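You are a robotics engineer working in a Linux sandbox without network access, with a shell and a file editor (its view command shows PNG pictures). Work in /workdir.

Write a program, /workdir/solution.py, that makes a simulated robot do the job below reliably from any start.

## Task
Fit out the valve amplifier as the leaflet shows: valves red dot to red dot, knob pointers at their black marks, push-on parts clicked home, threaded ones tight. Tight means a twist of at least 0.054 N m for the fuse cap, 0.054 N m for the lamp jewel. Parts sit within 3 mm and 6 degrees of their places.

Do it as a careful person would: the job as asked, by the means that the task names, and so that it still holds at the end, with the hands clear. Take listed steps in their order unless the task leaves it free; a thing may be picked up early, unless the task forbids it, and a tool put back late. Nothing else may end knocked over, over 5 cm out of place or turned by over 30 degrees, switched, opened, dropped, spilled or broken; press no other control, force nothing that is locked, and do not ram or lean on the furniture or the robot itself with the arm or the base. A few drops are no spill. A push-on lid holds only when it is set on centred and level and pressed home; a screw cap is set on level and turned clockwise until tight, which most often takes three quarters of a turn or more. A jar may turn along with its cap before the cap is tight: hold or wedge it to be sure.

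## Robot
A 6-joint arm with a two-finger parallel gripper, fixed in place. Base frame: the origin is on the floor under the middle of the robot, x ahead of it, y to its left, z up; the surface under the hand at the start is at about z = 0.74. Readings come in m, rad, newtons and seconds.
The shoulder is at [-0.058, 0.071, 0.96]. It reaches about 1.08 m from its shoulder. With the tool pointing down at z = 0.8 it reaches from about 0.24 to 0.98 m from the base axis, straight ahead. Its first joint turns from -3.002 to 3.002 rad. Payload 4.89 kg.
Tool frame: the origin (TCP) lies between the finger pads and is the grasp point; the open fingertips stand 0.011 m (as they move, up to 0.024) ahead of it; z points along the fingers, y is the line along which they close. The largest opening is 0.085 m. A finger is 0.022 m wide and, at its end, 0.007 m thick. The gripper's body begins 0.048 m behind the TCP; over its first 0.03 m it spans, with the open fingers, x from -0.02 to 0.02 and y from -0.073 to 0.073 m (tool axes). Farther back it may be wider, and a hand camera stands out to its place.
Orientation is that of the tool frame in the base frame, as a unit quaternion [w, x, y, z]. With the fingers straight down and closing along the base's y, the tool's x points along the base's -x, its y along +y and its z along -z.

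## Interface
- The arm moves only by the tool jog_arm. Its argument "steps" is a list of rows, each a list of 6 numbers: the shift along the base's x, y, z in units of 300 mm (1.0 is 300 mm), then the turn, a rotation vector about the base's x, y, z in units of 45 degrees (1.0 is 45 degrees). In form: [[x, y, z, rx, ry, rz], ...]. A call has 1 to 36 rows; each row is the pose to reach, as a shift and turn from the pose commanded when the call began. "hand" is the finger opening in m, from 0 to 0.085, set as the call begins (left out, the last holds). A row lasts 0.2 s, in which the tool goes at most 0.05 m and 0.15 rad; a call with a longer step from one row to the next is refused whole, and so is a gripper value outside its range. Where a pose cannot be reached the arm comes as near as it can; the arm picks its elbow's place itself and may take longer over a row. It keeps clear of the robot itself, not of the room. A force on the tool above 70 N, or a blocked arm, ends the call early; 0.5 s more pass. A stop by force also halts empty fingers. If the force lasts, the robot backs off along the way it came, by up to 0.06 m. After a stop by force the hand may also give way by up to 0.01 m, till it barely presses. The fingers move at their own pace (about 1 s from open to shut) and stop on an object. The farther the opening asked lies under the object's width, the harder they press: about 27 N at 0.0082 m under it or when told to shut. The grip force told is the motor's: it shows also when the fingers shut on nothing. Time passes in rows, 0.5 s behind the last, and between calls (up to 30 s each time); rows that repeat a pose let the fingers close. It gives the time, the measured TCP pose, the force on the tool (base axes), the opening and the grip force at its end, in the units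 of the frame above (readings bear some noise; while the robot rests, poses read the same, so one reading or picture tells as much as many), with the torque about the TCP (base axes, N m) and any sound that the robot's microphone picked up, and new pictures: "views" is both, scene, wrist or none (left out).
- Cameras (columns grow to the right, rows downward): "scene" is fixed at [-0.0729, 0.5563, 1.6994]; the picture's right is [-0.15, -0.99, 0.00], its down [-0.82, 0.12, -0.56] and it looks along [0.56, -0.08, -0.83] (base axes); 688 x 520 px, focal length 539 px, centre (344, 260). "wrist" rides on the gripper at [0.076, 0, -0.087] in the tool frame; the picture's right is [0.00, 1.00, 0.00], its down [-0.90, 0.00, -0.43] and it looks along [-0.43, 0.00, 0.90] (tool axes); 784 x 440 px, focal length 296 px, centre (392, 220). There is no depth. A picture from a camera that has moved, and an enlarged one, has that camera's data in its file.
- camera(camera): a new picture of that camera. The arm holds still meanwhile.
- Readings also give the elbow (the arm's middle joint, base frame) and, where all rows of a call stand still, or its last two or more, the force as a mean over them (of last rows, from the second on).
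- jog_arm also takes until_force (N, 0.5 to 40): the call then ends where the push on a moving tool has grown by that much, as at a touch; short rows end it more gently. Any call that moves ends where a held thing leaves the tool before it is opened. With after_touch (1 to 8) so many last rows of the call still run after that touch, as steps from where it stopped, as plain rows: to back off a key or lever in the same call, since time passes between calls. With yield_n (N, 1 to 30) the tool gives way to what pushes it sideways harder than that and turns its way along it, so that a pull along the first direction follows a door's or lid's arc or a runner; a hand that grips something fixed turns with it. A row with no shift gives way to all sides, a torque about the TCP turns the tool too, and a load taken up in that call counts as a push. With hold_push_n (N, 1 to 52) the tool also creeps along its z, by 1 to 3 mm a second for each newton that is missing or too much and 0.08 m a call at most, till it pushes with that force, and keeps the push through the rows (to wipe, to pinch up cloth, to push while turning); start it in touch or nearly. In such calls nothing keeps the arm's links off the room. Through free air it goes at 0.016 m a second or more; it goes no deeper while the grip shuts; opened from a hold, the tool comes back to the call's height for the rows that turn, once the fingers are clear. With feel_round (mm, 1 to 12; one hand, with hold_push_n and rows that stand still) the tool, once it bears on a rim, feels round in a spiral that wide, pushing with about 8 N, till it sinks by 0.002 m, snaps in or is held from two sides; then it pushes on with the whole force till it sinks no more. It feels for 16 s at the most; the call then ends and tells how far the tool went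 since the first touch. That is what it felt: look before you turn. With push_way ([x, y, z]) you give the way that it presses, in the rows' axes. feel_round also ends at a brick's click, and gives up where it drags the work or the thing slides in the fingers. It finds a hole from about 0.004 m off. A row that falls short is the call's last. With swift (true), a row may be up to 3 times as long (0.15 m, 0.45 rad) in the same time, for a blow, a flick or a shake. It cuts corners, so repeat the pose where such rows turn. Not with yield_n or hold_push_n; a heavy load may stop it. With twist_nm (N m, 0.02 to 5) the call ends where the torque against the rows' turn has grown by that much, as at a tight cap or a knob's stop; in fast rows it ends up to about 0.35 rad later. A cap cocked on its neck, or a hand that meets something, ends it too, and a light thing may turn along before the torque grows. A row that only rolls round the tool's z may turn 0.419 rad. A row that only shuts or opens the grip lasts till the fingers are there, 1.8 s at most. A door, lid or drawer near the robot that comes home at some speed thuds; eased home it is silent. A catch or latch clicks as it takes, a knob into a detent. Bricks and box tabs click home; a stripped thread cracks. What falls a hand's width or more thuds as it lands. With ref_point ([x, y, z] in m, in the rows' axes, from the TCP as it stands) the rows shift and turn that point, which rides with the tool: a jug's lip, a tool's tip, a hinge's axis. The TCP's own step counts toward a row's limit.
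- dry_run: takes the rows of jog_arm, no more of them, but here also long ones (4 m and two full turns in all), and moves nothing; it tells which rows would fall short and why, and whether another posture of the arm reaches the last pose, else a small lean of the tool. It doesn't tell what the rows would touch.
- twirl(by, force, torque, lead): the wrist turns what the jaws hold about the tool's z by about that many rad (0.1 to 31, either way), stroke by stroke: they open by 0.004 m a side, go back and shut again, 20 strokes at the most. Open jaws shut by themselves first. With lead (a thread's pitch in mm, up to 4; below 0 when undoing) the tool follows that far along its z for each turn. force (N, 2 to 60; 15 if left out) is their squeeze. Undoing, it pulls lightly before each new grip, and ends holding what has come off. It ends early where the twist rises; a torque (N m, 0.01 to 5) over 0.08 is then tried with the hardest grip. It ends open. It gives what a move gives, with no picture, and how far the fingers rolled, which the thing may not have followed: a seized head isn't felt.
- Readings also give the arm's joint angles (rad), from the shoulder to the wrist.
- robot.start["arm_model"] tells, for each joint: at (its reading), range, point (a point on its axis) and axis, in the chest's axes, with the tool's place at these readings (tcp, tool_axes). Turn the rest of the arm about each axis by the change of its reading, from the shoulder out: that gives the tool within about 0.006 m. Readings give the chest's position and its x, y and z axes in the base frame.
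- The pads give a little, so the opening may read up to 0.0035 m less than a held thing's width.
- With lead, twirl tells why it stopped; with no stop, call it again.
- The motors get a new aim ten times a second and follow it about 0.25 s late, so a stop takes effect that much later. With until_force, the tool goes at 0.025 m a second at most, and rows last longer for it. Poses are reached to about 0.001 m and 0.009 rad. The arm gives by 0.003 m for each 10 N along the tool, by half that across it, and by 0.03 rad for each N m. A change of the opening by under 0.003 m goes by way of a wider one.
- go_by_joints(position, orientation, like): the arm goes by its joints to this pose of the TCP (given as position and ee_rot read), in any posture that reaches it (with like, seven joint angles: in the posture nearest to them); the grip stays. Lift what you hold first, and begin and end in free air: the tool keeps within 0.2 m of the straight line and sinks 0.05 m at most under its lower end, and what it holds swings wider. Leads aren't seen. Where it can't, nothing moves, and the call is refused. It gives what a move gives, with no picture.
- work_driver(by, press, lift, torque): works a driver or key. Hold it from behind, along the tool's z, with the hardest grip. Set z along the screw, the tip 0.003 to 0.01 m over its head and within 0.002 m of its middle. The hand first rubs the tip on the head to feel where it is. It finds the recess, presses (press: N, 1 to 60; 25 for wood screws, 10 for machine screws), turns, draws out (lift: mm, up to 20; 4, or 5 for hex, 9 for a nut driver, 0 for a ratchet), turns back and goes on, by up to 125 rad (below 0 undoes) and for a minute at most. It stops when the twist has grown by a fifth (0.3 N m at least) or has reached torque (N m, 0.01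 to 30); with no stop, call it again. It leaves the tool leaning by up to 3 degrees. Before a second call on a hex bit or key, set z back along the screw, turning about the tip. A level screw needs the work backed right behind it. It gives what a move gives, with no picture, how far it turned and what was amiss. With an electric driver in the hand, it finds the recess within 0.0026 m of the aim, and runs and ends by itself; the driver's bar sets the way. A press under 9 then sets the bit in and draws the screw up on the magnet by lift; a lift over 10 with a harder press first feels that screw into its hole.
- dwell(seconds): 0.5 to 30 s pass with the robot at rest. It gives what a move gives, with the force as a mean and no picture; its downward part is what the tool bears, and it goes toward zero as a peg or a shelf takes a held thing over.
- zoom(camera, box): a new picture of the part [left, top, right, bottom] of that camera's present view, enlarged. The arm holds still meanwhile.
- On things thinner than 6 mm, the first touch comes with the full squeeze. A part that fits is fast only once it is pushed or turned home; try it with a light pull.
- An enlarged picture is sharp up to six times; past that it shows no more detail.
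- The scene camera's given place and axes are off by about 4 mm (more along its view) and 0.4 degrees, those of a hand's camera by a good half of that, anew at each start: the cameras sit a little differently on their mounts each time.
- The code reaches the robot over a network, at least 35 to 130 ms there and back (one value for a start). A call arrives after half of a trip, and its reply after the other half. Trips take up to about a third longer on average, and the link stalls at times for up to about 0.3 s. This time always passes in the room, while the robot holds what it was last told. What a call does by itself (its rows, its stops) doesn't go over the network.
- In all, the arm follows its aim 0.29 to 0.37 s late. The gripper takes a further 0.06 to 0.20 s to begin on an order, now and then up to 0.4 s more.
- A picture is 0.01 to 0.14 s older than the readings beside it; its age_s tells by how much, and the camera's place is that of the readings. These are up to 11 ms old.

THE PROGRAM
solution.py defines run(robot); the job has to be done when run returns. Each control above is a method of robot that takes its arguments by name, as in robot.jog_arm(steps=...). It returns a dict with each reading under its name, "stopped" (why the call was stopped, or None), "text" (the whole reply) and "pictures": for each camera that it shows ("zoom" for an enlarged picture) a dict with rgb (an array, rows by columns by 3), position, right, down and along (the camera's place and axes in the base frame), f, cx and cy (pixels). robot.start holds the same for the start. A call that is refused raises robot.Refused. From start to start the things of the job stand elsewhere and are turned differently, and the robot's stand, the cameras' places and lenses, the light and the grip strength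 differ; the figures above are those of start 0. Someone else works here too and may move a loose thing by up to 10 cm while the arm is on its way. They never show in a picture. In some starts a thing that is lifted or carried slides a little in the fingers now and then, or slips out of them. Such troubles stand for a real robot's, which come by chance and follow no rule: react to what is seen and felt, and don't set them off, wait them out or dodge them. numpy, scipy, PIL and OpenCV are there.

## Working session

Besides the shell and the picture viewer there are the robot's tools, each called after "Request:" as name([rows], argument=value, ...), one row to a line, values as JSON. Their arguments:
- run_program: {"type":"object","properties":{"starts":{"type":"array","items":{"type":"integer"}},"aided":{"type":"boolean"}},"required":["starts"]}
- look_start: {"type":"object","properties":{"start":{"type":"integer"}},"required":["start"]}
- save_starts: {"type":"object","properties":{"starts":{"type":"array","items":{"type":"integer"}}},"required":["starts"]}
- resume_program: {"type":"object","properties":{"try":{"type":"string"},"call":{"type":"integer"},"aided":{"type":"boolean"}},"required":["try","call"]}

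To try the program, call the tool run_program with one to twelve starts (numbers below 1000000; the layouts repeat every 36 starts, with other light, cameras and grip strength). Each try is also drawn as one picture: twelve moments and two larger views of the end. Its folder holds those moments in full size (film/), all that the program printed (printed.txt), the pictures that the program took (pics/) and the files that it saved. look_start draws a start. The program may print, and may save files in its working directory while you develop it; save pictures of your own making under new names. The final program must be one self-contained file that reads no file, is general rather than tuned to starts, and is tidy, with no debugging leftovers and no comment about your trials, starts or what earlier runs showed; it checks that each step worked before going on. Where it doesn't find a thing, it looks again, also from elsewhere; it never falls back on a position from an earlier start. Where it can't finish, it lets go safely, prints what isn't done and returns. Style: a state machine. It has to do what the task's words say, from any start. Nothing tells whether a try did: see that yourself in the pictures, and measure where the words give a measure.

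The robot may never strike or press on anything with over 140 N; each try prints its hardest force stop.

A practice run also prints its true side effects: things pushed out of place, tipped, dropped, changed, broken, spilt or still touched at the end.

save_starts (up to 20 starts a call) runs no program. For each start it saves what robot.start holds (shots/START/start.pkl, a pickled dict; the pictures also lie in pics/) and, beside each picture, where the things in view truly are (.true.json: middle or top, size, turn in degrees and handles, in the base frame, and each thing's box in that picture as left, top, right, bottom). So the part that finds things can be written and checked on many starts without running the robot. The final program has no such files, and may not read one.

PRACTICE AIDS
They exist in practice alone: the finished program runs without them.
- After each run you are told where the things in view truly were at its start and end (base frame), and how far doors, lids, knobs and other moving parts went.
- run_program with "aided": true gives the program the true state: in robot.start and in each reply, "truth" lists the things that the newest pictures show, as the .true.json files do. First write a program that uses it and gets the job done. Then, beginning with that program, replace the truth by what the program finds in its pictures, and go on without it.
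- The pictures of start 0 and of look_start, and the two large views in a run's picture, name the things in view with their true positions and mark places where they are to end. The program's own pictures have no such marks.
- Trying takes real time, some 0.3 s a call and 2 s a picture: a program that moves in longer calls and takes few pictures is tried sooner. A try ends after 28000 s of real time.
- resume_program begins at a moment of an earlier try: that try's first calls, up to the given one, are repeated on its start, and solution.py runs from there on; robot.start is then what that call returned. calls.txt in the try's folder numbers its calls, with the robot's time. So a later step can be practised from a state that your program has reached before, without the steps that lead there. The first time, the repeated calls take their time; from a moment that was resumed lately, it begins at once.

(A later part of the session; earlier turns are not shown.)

Request:
run_program(starts=[227,228,230,231,232,233,236,238,239,242,247,251])

```text
start 227: the program ran to its end; ended at 1083 s after 502 calls; force stops 0; side effects: none; picture: runs/020_start227/film.png
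truly, at the start (base frame, m): amplifier chassis middle [0.444, -0.413, 0.805], turned -140.0 degrees; small valve middle [0.575, -0.172, 0.779], turned -106.0 degrees; valve shield middle [0.676, -0.061, 0.769], turned -27.0 degrees; small valve middle [0.612, -0.204, 0.779], turned -171.0 degrees; valve shield middle [0.727, -0.163, 0.769], turned -8.0 degrees; small valve middle [0.711, -0.285, 0.766], turned -174.0 degrees; valve shield middle [0.764, -0.045, 0.769], turned 24.0 degrees; output valve middle [0.274, -0.645, 0.788], turned -172.0 degrees; output valve middle [0.312, -0.694, 0.788], turned -97.0 degrees; rectifier valve middle [0.097, -0.573, 0.756], turned -151.0 degrees; pointer knob middle [0.148, -0.792, 0.748], turned -52.0 degrees; pointer knob middle [0.15, -0.682, 0.748], turned -149.0 degrees; pointer knob middle [0.251, -0.75, 0.748], turned 68.0 degrees; fuse cap middle [0.32, -0.28, 0.751], turned -91.0 degrees; lamp jewel middle [0.41, -0.662, 0.749], turned -103.0 degrees; valve holder middle [0.274, -0.645, 0.753], turned -142.0 degrees
truly, at the end (base frame, m): amplifier chassis middle [0.444, -0.413, 0.805], turned -140.0 degrees; small valve middle [0.519, -0.34, 0.826], turned -140.0 degrees; valve shield middle [0.519, -0.339, 0.831], turned -106.0 degrees; small valve middle [0.561, -0.304, 0.826], turned -138.0 degrees; valve shield middle [0.561, -0.304, 0.831], turned -128.0 degrees; small valve middle [0.477, -0.375, 0.826], turned -137.0 degrees; valve shield middle [0.477, -0.375, 0.831], turned -116.0 degrees; output valve middle [0.424, -0.42, 0.841], turned -139.0 degrees; output valve middle [0.374, -0.462, 0.841], turned -137.0 degrees; rectifier valve middle [0.325, -0.505, 0.85], turned -139.0 degrees; pointer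 knob middle [0.418, -0.349, 0.809], turned -139.0 degrees; pointer knob middle [0.46, -0.313, 0.809], turned -140.0 degrees; pointer knob middle [0.502, -0.278, 0.809], turned -139.0 degrees; fuse cap middle [0.343, -0.41, 0.823], turned 180.0 degrees; lamp jewel middle [0.286, -0.459, 0.812], turned -172.0 degrees; valve holder middle [0.628, -0.218, 0.753], turned -131.0 degrees

start 228: the program ran to its end; ended at 1241 s after 552 calls; force stops 0; side effects: none; picture: runs/020_start228/film.png
truly, at the start (base frame, m): amplifier chassis middle [0.501, 0.437, 0.805], turned -40.0 degrees; small valve middle [0.237, 0.658, 0.766], turned 66.0 degrees; valve shield middle [0.197, 0.54, 0.769], turned -147.0 degrees; small valve middle [0.286, 0.648, 0.779], turned -87.0 degrees; valve shield middle [0.125, 0.557, 0.769], turned 21.0 degrees; small valve middle [0.371, 0.67, 0.766], turned -166.0 degrees; valve shield middle [0.232, 0.767, 0.769], turned 74.0 degrees; output valve middle [0.682, 0.259, 0.788], turned -75.0 degrees; output valve middle [0.785, 0.414, 0.782], turned 172.0 degrees; rectifier valve middle [0.638, 0.215, 0.797], turned -30.0 degrees; pointer knob middle [0.704, 0.06, 0.748], turned 160.0 degrees; pointer knob middle [0.773, 0.199, 0.748], turned 141.0 degrees; pointer knob middle [0.857, 0.476, 0.748], turned -167.0 degrees; fuse cap middle [0.31, 0.434, 0.751], turned 127.0 degrees; lamp jewel middle [0.853, 0.232, 0.749], turned -49.0 degrees; valve holder middle [0.682, 0.259, 0.753], turned -45.0 degrees
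truly, at the end (base frame, m): amplifier chassis middle [0.501, 0.437, 0.805], turned -41.0 degrees; small valve middle [0.458, 0.463, 0.826], turned -41.0 degrees; valve shield middle [0.374, 0.535, 0.831], turned -138.0 degrees; small valve middle [0.416, 0.499, 0.826], turned -40.0 degrees; valve shield middle [0.416, 0.499, 0.831], turned 40.0 degrees; small valve middle [0.374, 0.535, 0.826], turned -41.0 degrees; valve shield middle [0.458, 0.463, 0.831], turned 53.0 degrees; output valve middle [0.511, 0.418, 0.841], turned -41.0 degrees; output valve middle [0.56, 0.375, 0.841], turned -40.0 degrees; rectifier valve middle [0.61, 0.333, 0.85], turned -40.0 degrees; pointer knob middle [0.441, 0.401, 0.809], turned -41.0 degrees; pointer knob middle [0.358, 0.472, 0.809], turned -41.0 degrees; pointer knob middle [0.399, 0.437, 0.809], turned -40.0 degrees; fuse cap middle [0.514, 0.336, 0.823], turned 116.0 degrees; lamp jewel middle [0.571, 0.288, 0.812], turned 40.0 degrees; leaflet middle [0.454, 0.807, 0.873], turned -46.0 degrees
Trouble: the pointer knob is no longer in its place

start 230: the program ran to its end; ended at 997 s after 457 calls; force stops 0; side effects: none; picture: runs/020_start230/film.png
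truly, at the start (base frame, m): amplifier chassis middle [0.647, 0.475, 0.805], turned -135.0 degrees; small valve middle [0.318, 0.516, 0.766], turned -16.0 degrees; valve shield middle [0.255, 0.635, 0.769], turned -165.0 degrees; small valve middle [0.417, 0.61, 0.766], turned 0.0 degrees; valve shield middle [0.188, 0.751, 0.769], turned 72.0 degrees; small valve middle [0.377, 0.727, 0.766], turned -178.0 degrees; valve shield middle [0.274, 0.48, 0.769], turned 138.0 degrees; output valve middle [0.726, 0.311, 0.788], turned -64.0 degrees; output valve middle [0.875, 0.366, 0.782], turned -103.0 degrees; rectifier valve middle [0.692, 0.259, 0.797], turned -19.0 degrees; pointer knob middle [0.615, 0.193, 0.748], turned 3.0 degrees; pointer knob middle [0.809, 0.148, 0.748], turned -16.0 degrees; pointer knob middle [0.865, 0.205, 0.748], turned 128.0 degrees; fuse cap middle [0.711, 0.13, 0.751], turned 165.0 degrees; lamp jewel middle [0.547, 0.204, 0.749], turned -67.0 degrees; valve holder middle [0.726, 0.311, 0.753], turned -34.0 degrees
truly, at the end (base frame, m): amplifier chassis middle [0.647, 0.475, 0.805], turned -135.0 degrees; small valve middle [0.677, 0.516, 0.826], turned -135.0 degrees; valve shield middle [0.715, 0.555, 0.831], turned 121.0 degrees; small valve middle [0.754, 0.594, 0.826], turned -136.0 degrees; valve shield middle [0.677, 0.516, 0.831], turned -33.0 degrees; small valve middle [0.715, 0.555, 0.826], turned -135.0 degrees; valve shield middle [0.754, 0.594, 0.831], turned -157.0 degrees; output valve middle [0.627, 0.466, 0.841], turned -135.0 degrees; output valve middle [0.581, 0.42, 0.841], turned -135.0 degrees; rectifier valve middle [0.535, 0.375, 0.85], turned -135.0 degrees; pointer knob middle [0.693, 0.615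, 0.809], turned -135.0 degrees; pointer knob middle [0.616, 0.537, 0.809], turned -135.0 degrees; pointer knob middle [0.655, 0.576, 0.809], turned -135.0 degrees; fuse cap middle [0.546, 0.47, 0.823], turned 100.0 degrees; lamp jewel middle [0.493, 0.417, 0.812], turned -121.0 degrees; valve holder middle [0.726, 0.311, 0.753], turned -34.0 degrees

start 231: the program ran to its end; ended at 1316 s after 589 calls; force stops 0; side effects: none; picture: runs/020_start231/film.png
truly, at the start (base frame, m): amplifier chassis middle [0.695, -0.391, 0.805], turned -175.0 degrees; small valve middle [0.446, -0.083, 0.766], turned -138.0 degrees; valve shield middle [0.504, 0.075, 0.769], turned -18.0 degrees; small valve middle [0.537, 0.002, 0.766], turned -89.0 degrees; valve shield middle [0.525, -0.215, 0.769], turned -131.0 degrees; small valve middle [0.687, -0.048, 0.766], turned 47.0 degrees; valve shield middle [0.671, 0.121, 0.769], turned 48.0 degrees; output valve middle [0.581, -0.585, 0.788], turned -125.0 degrees; output valve middle [0.642, -0.59, 0.788], turned -50.0 degrees; rectifier valve middle [0.437, -0.668, 0.756], turned -155.0 degrees; pointer knob middle [0.608, -0.686, 0.748], turned 167.0 degrees; pointer knob middle [0.553, -0.73, 0.748], turned -101.0 degrees; pointer knob middle [0.67, -0.723, 0.748], turned -127.0 degrees; fuse cap middle [0.738, -0.713, 0.751], turned -131.0 degrees; lamp jewel middle [0.552, -0.671, 0.749], turned -17.0 degrees; valve holder middle [0.581, -0.585, 0.753], turned -95.0 degrees
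truly, at the end (base frame, m): amplifier chassis middle [0.695, -0.391, 0.805], turned -175.0 degrees; small valve middle [0.799, -0.374, 0.826], turned -176.0 degrees; valve shield middle [0.744, -0.379, 0.831], turned 177.0 degrees; small valve middle [0.744, -0.379, 0.826], turned -175.0 degrees; valve shield middle [0.854, -0.369, 0.831], turned -86.0 degrees; small valve middle [0.854, -0.369, 0.826], turned -175.0 degrees; valve shield middle [0.799, -0.374, 0.831], turned -7.0 degrees; output valve middle [0.61, -0.391, 0.841], turned -174.0 degrees; output valve middle [0.675, -0.385, 0.841], turned -175.0 degrees; rectifier valve middle [0.545, -0.396, 0.85], turned -175.0 degrees; pointer knob middle [0.821, -0.314, 0.809], turned -175.0 degrees; pointer knob middle [0.711, -0.323, 0.809], turned -175.0 degrees; pointer knob middle [0.766, -0.319, 0.809], turned -175.0 degrees; fuse cap middle [0.615, -0.33, 0.823], turned -171.0 degrees; lamp jewel middle [0.54, -0.337, 0.812], turned -73.0 degrees; valve holder middle [0.581, -0.585, 0.753], turned -95.0 degrees
Trouble: the fuse cap does not get tight

start 232: the program ran to its end; ended at 1221 s after 566 calls; force stops 0; side effects: none; picture: runs/020_start232/film.png
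truly, at the start (base frame, m): amplifier chassis middle [0.547, -0.431, 0.805], turned 128.0 degrees; small valve middle [0.607, -0.126, 0.766], turned -100.0 degrees; valve shield middle [0.78, -0.322, 0.769], turned -52.0 degrees; small valve middle [0.656, -0.233, 0.766], turned -73.0 degrees; valve shield middle [0.569, -0.212, 0.769], turned 50.0 degrees; small valve middle [0.712, -0.221, 0.766], turned 50.0 degrees; valve shield middle [0.772, -0.054, 0.769], turned 127.0 degrees; output valve middle [0.414, -0.535, 0.788], turned -165.0 degrees; output valve middle [0.442, -0.679, 0.782], turned 140.0 degrees; rectifier valve middle [0.37, -0.492, 0.797], turned -120.0 degrees; pointer knob middle [0.234, -0.567, 0.748], turned 54.0 degrees; pointer knob middle [0.354, -0.604, 0.748], turned -159.0 degrees; pointer knob middle [0.447, -0.782, 0.748], turned -104.0 degrees; fuse cap middle [0.313, -0.404, 0.751], turned -128.0 degrees; lamp jewel middle [0.279, -0.507, 0.749], turned -110.0 degrees; valve holder middle [0.414, -0.535, 0.753], turned -135.0 degrees
truly, at the end (base frame, m): amplifier chassis middle [0.547, -0.431, 0.805], turned 128.0 degrees; small valve middle [0.585, -0.466, 0.826], turned 128.0 degrees; valve shield middle [0.652, -0.552, 0.831], turned 106.0 degrees; small valve middle [0.652, -0.552, 0.826], turned 128.0 degrees; valve shield middle [0.618, -0.509, 0.831], turned -82.0 degrees; small valve middle [0.619, -0.509, 0.826], turned 128.0 degrees; valve shield middle [0.585, -0.466, 0.831], turned -5.0 degrees; output valve middle [0.541, -0.411, 0.841], turned 129.0 degrees; output valve middle [0.501, -0.359, 0.841], turned 127.0 degrees; rectifier valve middle [0.461, -0.308, 0.85], turned 129.0 degrees; pointer knob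 middle [0.613, -0.408, 0.809], turned 128.0 degrees; pointer knob middle [0.681, -0.495, 0.809], turned 128.0 degrees; pointer knob middle [0.647, -0.451, 0.809], turned 128.0 degrees; fuse cap middle [0.555, -0.33, 0.823], turned 42.0 degrees; lamp jewel middle [0.509, -0.271, 0.812], turned 87.0 degrees; valve holder middle [0.414, -0.535, 0.753], turned -135.0 degrees
Trouble: the fuse cap is not between the fingers

start 233: the program ran to its end; ended at 1113 s after 516 calls; force stops 0; side effects: none; picture: runs/020_start233/film.png
truly, at the start (base frame, m): amplifier chassis middle [0.852, -0.047, 0.805], turned -87.0 degrees; small valve middle [0.66, 0.269, 0.766], turned 58.0 degrees; valve shield middle [0.666, 0.168, 0.769], turned -116.0 degrees; small valve middle [0.779, 0.291, 0.766], turned 179.0 degrees; valve shield middle [0.906, 0.356, 0.769], turned 34.0 degrees; small valve middle [0.844, 0.266, 0.766], turned 36.0 degrees; valve shield middle [0.749, 0.413, 0.769], turned -133.0 degrees; output valve middle [0.815, -0.299, 0.788], turned -120.0 degrees; output valve middle [0.877, -0.299, 0.788], turned -45.0 degrees; rectifier valve middle [0.66, -0.333, 0.756], turned 39.0 degrees; pointer knob middle [0.625, -0.418, 0.748], turned 3.0 degrees; pointer knob middle [0.819, -0.42, 0.748], turned 129.0 degrees; pointer knob middle [0.978, -0.434, 0.748], turned 84.0 degrees; fuse cap middle [0.661, -0.084, 0.751], turned -178.0 degrees; lamp jewel middle [0.733, -0.368, 0.749], turned 108.0 degrees
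truly, at the end (base frame, m): amplifier chassis middle [0.852, -0.047, 0.805], turned -87.0 degrees; small valve middle [0.841, 0.002, 0.826], turned -87.0 degrees; valve shield middle [0.836, 0.112, 0.831], turned 7.0 degrees; small valve middle [0.839, 0.057, 0.826], turned -88.0 degrees; valve shield middle [0.839, 0.057, 0.831], turned -3.0 degrees; small valve middle [0.836, 0.112, 0.826], turned -88.0 degrees; valve shield middle [0.841, 0.002, 0.831], turned 150.0 degrees; output valve middle [0.849, -0.133, 0.841], turned -87.0 degrees; output valve middle [0.845, -0.068, 0.841], turned -87.0 degrees; rectifier valve middle [0.852, -0.197, 0.85], turned -88.0 degrees; pointer knob middle [0.782, 0.026, 0.809], turned -87.0 degrees; pointer knob middle [0.779, 0.081, 0.809], turned -87.0 degrees; pointer knob middle [0.785, -0.029, 0.809], turned -87.0 degrees; fuse cap middle [0.788, -0.126, 0.823], turned -155.0 degrees; lamp jewel middle [0.792, -0.201, 0.812], turned 80.0 degrees; valve holder middle [0.815, -0.299, 0.753], turned -90.0 degrees

start 236: the program ran to its end; ended at 120 s after 64 calls; force stops 0; side effects: none; picture: runs/020_start236/film.png
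truly, at the start (base frame, m): amplifier chassis middle [0.272, -0.375, 0.805], turned -113.0 degrees; small valve middle [0.489, -0.137, 0.766], turned 93.0 degrees; valve shield middle [0.573, -0.103, 0.769], turned 99.0 degrees; small valve middle [0.477, -0.206, 0.779], turned -175.0 degrees; valve shield middle [0.49, -0.022, 0.769], turned 82.0 degrees; small valve middle [0.542, -0.197, 0.766], turned -76.0 degrees; valve shield middle [0.401, -0.102, 0.769], turned -67.0 degrees; output valve middle [0.182, -0.7, 0.788], turned -158.0 degrees; output valve middle [0.231, -0.738, 0.788], turned -83.0 degrees; rectifier valve middle [-0.008, -0.561, 0.756], turned -137.0 degrees; pointer knob middle [-0.008, -0.685, 0.748], turned 27.0 degrees; pointer knob middle [0.071, -0.76, 0.748], turned -176.0 degrees; pointer knob middle [-0.035, -0.63, 0.748], turned -63.0 degrees; fuse cap middle [0.456, -0.632, 0.751], turned 164.0 degrees; lamp jewel middle [0.194, -0.847, 0.749], turned 61.0 degrees; valve holder middle [0.182, -0.7, 0.753], turned -128.0 degrees
truly, at the end (base frame, m): amplifier chassis middle [0.272, -0.375, 0.805], turned -113.0 degrees; glass fuse middle [0.544, -0.273, 0.76], turned -135.0 degrees; small valve middle [0.489, -0.137, 0.766], turned 93.0 degrees; valve shield middle [0.573, -0.103, 0.769], turned 99.0 degrees; small valve middle [0.477, -0.206, 0.779], turned -175.0 degrees; valve shield middle [0.49, -0.022, 0.769], turned 82.0 degrees; small valve middle [0.542, -0.197, 0.766], turned -76.0 degrees; valve shield middle [0.401, -0.102, 0.769], turned -67.0 degrees; output valve middle [0.182, -0.7, 0.788], turned -158.0 degrees; output valve middle [0.231, -0.738, 0.788], turned -83.0 degrees; rectifier valve middle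 [-0.008, -0.561, 0.756], turned -137.0 degrees; pointer knob middle [-0.008, -0.685, 0.748], turned 27.0 degrees; pointer knob middle [0.071, -0.76, 0.748], turned -176.0 degrees; pointer knob middle [-0.035, -0.63, 0.748], turned -63.0 degrees; fuse cap middle [0.456, -0.632, 0.751], turned 164.0 degrees; lamp jewel middle [0.194, -0.847, 0.749], turned 61.0 degrees
Trouble: there is no clear place to look from
Trouble: there is no clear place to look from
Trouble: there is no clear place to look from
Trouble: there is no clear place to look from
Trouble: the chassis was not found
Not done: small valve
Not done: small valve
Not done: small valve
Not done: valve shield
Not done: valve shield
Not done: valve shield
Not done: output valve
Not done: output valve
Not done: rectifier valve
Not done: glass fuse
Not done: fuse cap
Not done: lamp jewel
Not done: pointer knob
Not done: pointer knob
Not done: pointer knob

start 238: the program ran to its end; ended at 1283 s after 639 calls; force stops 0; side effects: none; picture: runs/020_start238/film.png
truly, at the start (base frame, m): amplifier chassis middle [0.836, -0.26, 0.805], turned 2.0 degrees; small valve middle [0.581, 0.173, 0.766], turned -12.0 degrees; valve shield middle [0.548, 0.222, 0.769], turned 15.0 degrees; small valve middle [0.649, 0.02, 0.779], turned -124.0 degrees; valve shield middle [0.651, 0.127, 0.769], turned -167.0 degrees; small valve middle [0.728, 0.149, 0.766], turned -20.0 degrees; valve shield middle [0.81, 0.066, 0.769], turned -124.0 degrees; output valve middle [0.798, -0.426, 0.788], turned -133.0 degrees; output valve middle [0.858, -0.44, 0.788], turned -58.0 degrees; rectifier valve middle [0.738, -0.412, 0.797], turned -88.0 degrees; pointer knob middle [0.558, -0.615, 0.748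], turned -39.0 degrees; pointer knob middle [0.716, -0.533, 0.748], turned -113.0 degrees; pointer knob middle [0.782, -0.536, 0.748], turned 25.0 degrees; fuse cap middle [0.618, -0.61, 0.751], turned -86.0 degrees; lamp jewel middle [0.659, -0.418, 0.749], turned -24.0 degrees; valve holder middle [0.669, 0.023, 0.753], turned -84.0 degrees
truly, at the end (base frame, m): amplifier chassis middle [0.836, -0.26, 0.805], turned 2.0 degrees; small valve middle [0.786, -0.27, 0.826], turned 3.0 degrees; valve shield middle [0.786, -0.27, 0.831], turned 137.0 degrees; small valve middle [0.676, -0.274, 0.826], turned 3.0 degrees; valve shield middle [0.731, -0.272, 0.831], turned -46.0 degrees; small valve middle [0.731, -0.272, 0.826], turned 2.0 degrees; valve shield middle [0.676, -0.274, 0.831], turned -53.0 degrees; output valve middle [0.856, -0.268, 0.841], turned 2.0 degrees; output valve middle [0.921, -0.266, 0.841], turned 1.0 degrees; rectifier valve middle [0.986, -0.263, 0.85], turned 4.0 degrees; pointer knob middle [0.816, -0.327, 0.809], turned 2.0 degrees; pointer knob middle [0.706, -0.331, 0.809], turned 2.0 degrees; pointer knob middle [0.761, -0.329, 0.809], turned 2.0 degrees; fuse cap middle [0.913, -0.326, 0.823], turned -144.0 degrees; lamp jewel middle [0.988, -0.323, 0.812], turned 8.0 degrees; valve holder middle [0.798, -0.426, 0.753], turned -103.0 degrees

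start 239: the program ran to its end; ended at 1002 s after 455 calls; force stops 0; side effects: none; picture: runs/020_start239/film.png
truly, at the start (base frame, m): amplifier chassis middle [0.518, -0.432, 0.805], turned -90.0 degrees; small valve middle [0.411, -0.154, 0.779], turned -66.0 degrees; valve shield middle [0.349, -0.261, 0.769], turned -104.0 degrees; small valve middle [0.501, -0.11, 0.766], turned 15.0 degrees; valve shield middle [0.441, -0.087, 0.769], turned 159.0 degrees; small valve middle [0.614, -0.165, 0.766], turned 90.0 degrees; valve shield middle [0.308, -0.102, 0.769], turned 90.0 degrees; output valve middle [0.462, -0.691, 0.788], turned -123.0 degrees; output valve middle [0.683, -0.596, 0.782], turned -85.0 degrees; rectifier valve middle [0.4, -0.687, 0.797], turned -78.0 degrees; pointer knob middle [0.391, -0.826, 0.748], turned -157.0 degrees; pointer knob middle [0.313, -0.774, 0.748], turned 158.0 degrees; pointer knob middle [0.446, -0.778, 0.748], turned -132.0 degrees; fuse cap middle [0.311, -0.713, 0.751], turned 46.0 degrees; lamp jewel middle [0.391, -0.311, 0.749], turned -139.0 degrees
truly, at the end (base frame, m): amplifier chassis middle [0.518, -0.432, 0.805], turned -90.0 degrees; small valve middle [0.509, -0.272, 0.826], turned -89.0 degrees; valve shield middle [0.509, -0.272, 0.831], turned 47.0 degrees; small valve middle [0.509, -0.382, 0.826], turned -91.0 degrees; valve shield middle [0.509, -0.327, 0.831], turned -140.0 degrees; small valve middle [0.509, -0.327, 0.826], turned -90.0 degrees; valve shield middle [0.509, -0.382, 0.831], turned -19.0 degrees; output valve middle [0.51, -0.517, 0.841], turned -89.0 degrees; output valve middle [0.51, -0.452, 0.841], turned -89.0 degrees; rectifier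 valve middle [0.51, -0.582, 0.85], turned -89.0 degrees; pointer knob middle [0.451, -0.41, 0.809], turned -90.0 degrees; pointer knob middle [0.451, -0.355, 0.809], turned -90.0 degrees; pointer knob middle [0.451, -0.3, 0.809], turned -90.0 degrees; fuse cap middle [0.45, -0.507, 0.823], turned 6.0 degrees; lamp jewel middle [0.45, -0.582, 0.812], turned -159.0 degrees; leaflet middle [0.734, -0.134, 0.873], turned -90.0 degrees

start 242: the program ran to its end; ended at 1362 s after 597 calls; force stops 0; side effects: none; picture: runs/020_start242/film.png
truly, at the start (base frame, m): amplifier chassis middle [0.619, 0.478, 0.805], turned -144.0 degrees; small valve middle [0.344, 0.61, 0.766], turned 22.0 degrees; valve shield middle [0.302, 0.822, 0.769], turned 175.0 degrees; small valve middle [0.419, 0.638, 0.766], turned 155.0 degrees; valve shield middle [0.5, 0.631, 0.769], turned 79.0 degrees; small valve middle [0.313, 0.771, 0.766], turned -139.0 degrees; valve shield middle [0.15, 0.647, 0.769], turned -173.0 degrees; output valve middle [0.694, 0.261, 0.788], turned -54.0 degrees; output valve middle [0.9, 0.349, 0.782], turned 26.0 degrees; rectifier valve middle [0.669, 0.204, 0.797], turned -9.0 degrees; pointer knob middle [0.849, 0.115, 0.748], turned -61.0 degrees; pointer knob middle [0.913, 0.272, 0.748], turned -141.0 degrees; pointer knob middle [0.897, 0.193, 0.748], turned 37.0 degrees; fuse cap middle [0.801, 0.178, 0.751], turned -93.0 degrees; lamp jewel middle [0.627, 0.111, 0.749], turned 118.0 degrees; valve holder middle [0.694, 0.261, 0.753], turned -24.0 degrees
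truly, at the end (base frame, m): amplifier chassis middle [0.619, 0.478, 0.805], turned -144.0 degrees; small valve middle [0.699, 0.546, 0.826], turned -144.0 degrees; valve shield middle [0.699, 0.547, 0.831], turned 151.0 degrees; small valve middle [0.743, 0.578, 0.826], turned -145.0 degrees; valve shield middle [0.744, 0.579, 0.831], turned 35.0 degrees; small valve middle [0.654, 0.514, 0.826], turned -144.0 degrees; valve shield middle [0.655, 0.514, 0.831], turned 73.0 degrees; output valve middle [0.598, 0.473, 0.841], turned -143.0 degrees; output valve middle [0.545, 0.435, 0.841], turned -144.0 degrees; rectifier valve middle [0.493, 0.397, 0.85], turned -144.0 degrees; pointer knob middle [0.598, 0.545, 0.809], turned -144.0 degrees; pointer knob middle [0.687, 0.609, 0.809], turned -144.0 degrees; pointer knob middle [0.642, 0.577, 0.809], turned -144.0 degrees; fuse cap middle [0.518, 0.489, 0.823], turned -137.0 degrees; lamp jewel middle [0.457, 0.445, 0.812], turned 46.0 degrees; valve holder middle [0.694, 0.261, 0.753], turned -24.0 degrees
Trouble: the pointer knob could not be carried

start 247: the program ran to its end; ended at 44 s after 37 calls; force stops 0; side effects: none; picture: runs/020_start247/film.png
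truly, at the start (base frame, m): amplifier chassis middle [0.38, -0.543, 0.805], turned -43.0 degrees; small valve middle [0.537, -0.126, 0.766], turned 23.0 degrees; valve shield middle [0.384, -0.239, 0.769], turned -168.0 degrees; small valve middle [0.524, -0.26, 0.779], turned -169.0 degrees; valve shield middle [0.463, -0.37, 0.769], turned -147.0 degrees; small valve middle [0.563, -0.291, 0.779], turned -69.0 degrees; valve shield middle [0.606, -0.145, 0.769], turned -9.0 degrees; output valve middle [0.274, -0.652, 0.782], turned 169.0 degrees; output valve middle [0.327, -0.772, 0.782], turned -138.0 degrees; rectifier valve middle [0.125, -0.642, 0.797], turned -114.0 degrees; pointer knob middle [0.059, -0.7, 0.748], turned 167.0 degrees; pointer knob middle [0.28, -0.856, 0.748], turned 170.0 degrees; pointer knob middle [0.176, -0.834, 0.748], turned 8.0 degrees; fuse cap middle [-0.041, -0.764, 0.751], turned 63.0 degrees; lamp jewel middle [0.16, -0.541, 0.749], turned 32.0 degrees
truly, at the end (base frame, m): amplifier chassis middle [0.38, -0.543, 0.805], turned -43.0 degrees; small valve middle [0.537, -0.126, 0.766], turned 23.0 degrees; valve shield middle [0.384, -0.239, 0.769], turned -168.0 degrees; small valve middle [0.524, -0.26, 0.779], turned -169.0 degrees; valve shield middle [0.463, -0.37, 0.769], turned -147.0 degrees; small valve middle [0.563, -0.291, 0.779], turned -69.0 degrees; valve shield middle [0.606, -0.145, 0.769], turned -9.0 degrees; output valve middle [0.274, -0.652, 0.782], turned 169.0 degrees; output valve middle [0.327, -0.772, 0.782], turned -138.0 degrees; rectifier valve middle [0.125, -0.642, 0.797], turned -114.0 degrees; pointer knob middle [0.059, -0.7, 0.748], turned 167.0 degrees; pointer knob middle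 [0.28, -0.856, 0.748], turned 170.0 degrees; pointer knob middle [0.176, -0.834, 0.748], turned 8.0 degrees; lamp jewel middle [0.16, -0.541, 0.749], turned 32.0 degrees; valve holder middle [0.173, -0.681, 0.753], turned -129.0 degrees
Trouble: row 1 steps farther than a row can; nothing moved
Trouble: the hand could not get to its place
Trouble: row 1 steps farther than a row can; nothing moved
Trouble: row 1 steps farther than a row can; nothing moved
Trouble: row 1 steps farther than a row can; nothing moved
Trouble: row 1 steps farther than a row can; nothing moved
Not done: small valve
Not done: small valve
Not done: small valve
Not done: valve shield
Not done: valve shield
Not done: valve shield
Not done: output valve
Not done: output valve
Not done: rectifier valve
Not done: glass fuse
Not done: fuse cap
Not done: lamp jewel
Not done: pointer knob
Not done: pointer knob
Not done: pointer knob

start 251: the program ran to its end; ended at 1086 s after 505 calls; force stops 0; side effects: none; picture: runs/020_start251/film.png
truly, at the start (base frame, m): amplifier chassis middle [0.513, -0.359, 0.805], turned -131.0 degrees; small valve middle [0.632, -0.041, 0.766], turned -40.0 degrees; valve shield middle [0.559, -0.067, 0.769], turned -67.0 degrees; small valve middle [0.693, -0.158, 0.779], turned -176.0 degrees; valve shield middle [0.777, 0.004, 0.769], turned -120.0 degrees; small valve middle [0.767, -0.141, 0.766], turned 95.0 degrees; valve shield middle [0.724, -0.077, 0.769], turned -172.0 degrees; output valve middle [0.33, -0.54, 0.788], turned -165.0 degrees; output valve middle [0.525, -0.719, 0.782], turned -14.0 degrees; rectifier valve middle [0.186, -0.488, 0.756], turned 27.0 degrees; pointer knob middle [0.196, -0.599, 0.748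], turned -90.0 degrees; pointer knob middle [0.276, -0.753, 0.748], turned 73.0 degrees; pointer knob middle [0.263, -0.68, 0.748], turned -115.0 degrees; fuse cap middle [0.343, -0.295, 0.751], turned -25.0 degrees; lamp jewel middle [0.276, -0.612, 0.749], turned -54.0 degrees; valve holder middle [0.33, -0.54, 0.753], turned -135.0 degrees
truly, at the end (base frame, m): amplifier chassis middle [0.512, -0.359, 0.805], turned -131.0 degrees; small valve middle [0.539, -0.316, 0.826], turned -131.0 degrees; valve shield middle [0.611, -0.233, 0.831], turned -168.0 degrees; small valve middle [0.611, -0.232, 0.826], turned -131.0 degrees; valve shield middle [0.539, -0.316, 0.831], turned 129.0 degrees; small valve middle [0.575, -0.274, 0.826], turned -131.0 degrees; valve shield middle [0.575, -0.274, 0.831], turned 157.0 degrees; output valve middle [0.493, -0.369, 0.841], turned -131.0 degrees; output valve middle [0.451, -0.418, 0.841], turned -131.0 degrees; rectifier valve middle [0.408, -0.467, 0.85], turned -131.0 degrees; pointer knob middle [0.549, -0.216, 0.809], turned -130.0 degrees; pointer knob middle [0.477, -0.299, 0.809], turned -131.0 degrees; pointer knob middle [0.513, -0.257, 0.809], turned -131.0 degrees; fuse cap middle [0.412, -0.371, 0.823], turned -86.0 degrees; lamp jewel middle [0.363, -0.428, 0.812], turned -100.0 degrees; leaflet middle [0.875, -0.36, 0.873], turned -138.0 degrees
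```

```bash
cd /workdir; ls dev dev/src; wc -l dev/src/*
```

```text
dev:
ana.py
ana2.py
base0.py
build.sh
calib0.pkl
calib0.py
circ0.py
dry_sets.pkl
exp1.py
exp2.py
exp3.py
expA.py
expB.py
expC.py
expD.py
fake.py
hand0.py
known.py
layout.py
lib.py
load.py
log.txt
mont.py
old_solution_014.py
overview.py
plan_test.py
plot.py
rec.py
rect0.py
src
src_ctx3
src_ctx4
sub.py
t_157.py
t_cap.py
t_col.py
t_dry.py
t_dry2.py
t_dry3.py
t_dry4.py
t_dry5.py
t_dry6.py
t_easel.py
t_find.py
t_find2.py
t_find3.py
t_held.py
t_hover.py
t_lab.py
t_ly.py
t_ly2.py
t_mean.py
t_meas.py
t_over.py
t_prof.py
t_sheet.py
t_sheet2.py
t_stage.py
t_surv.py
t_sys.py
t_wb.py
table0.py
table1.py
table2.py
tables.pkl

dev/src:
00_head.py
10_geometry.py
20_world.py
30_plan.py
40_arm.py
50_view.py
55_find.py
60_measure.py
70_eyes.py
80_job.py
   66 dev/src/00_head.py
  150 dev/src/10_geometry.py
  131 dev/src/20_world.py
  266 dev/src/30_plan.py
   83 dev/src/40_arm.py
  191 dev/src/50_view.py
  234 dev/src/55_find.py
  127 dev/src/60_measure.py
  163 dev/src/70_eyes.py
  307 dev/src/80_job.py
 1718 total
```

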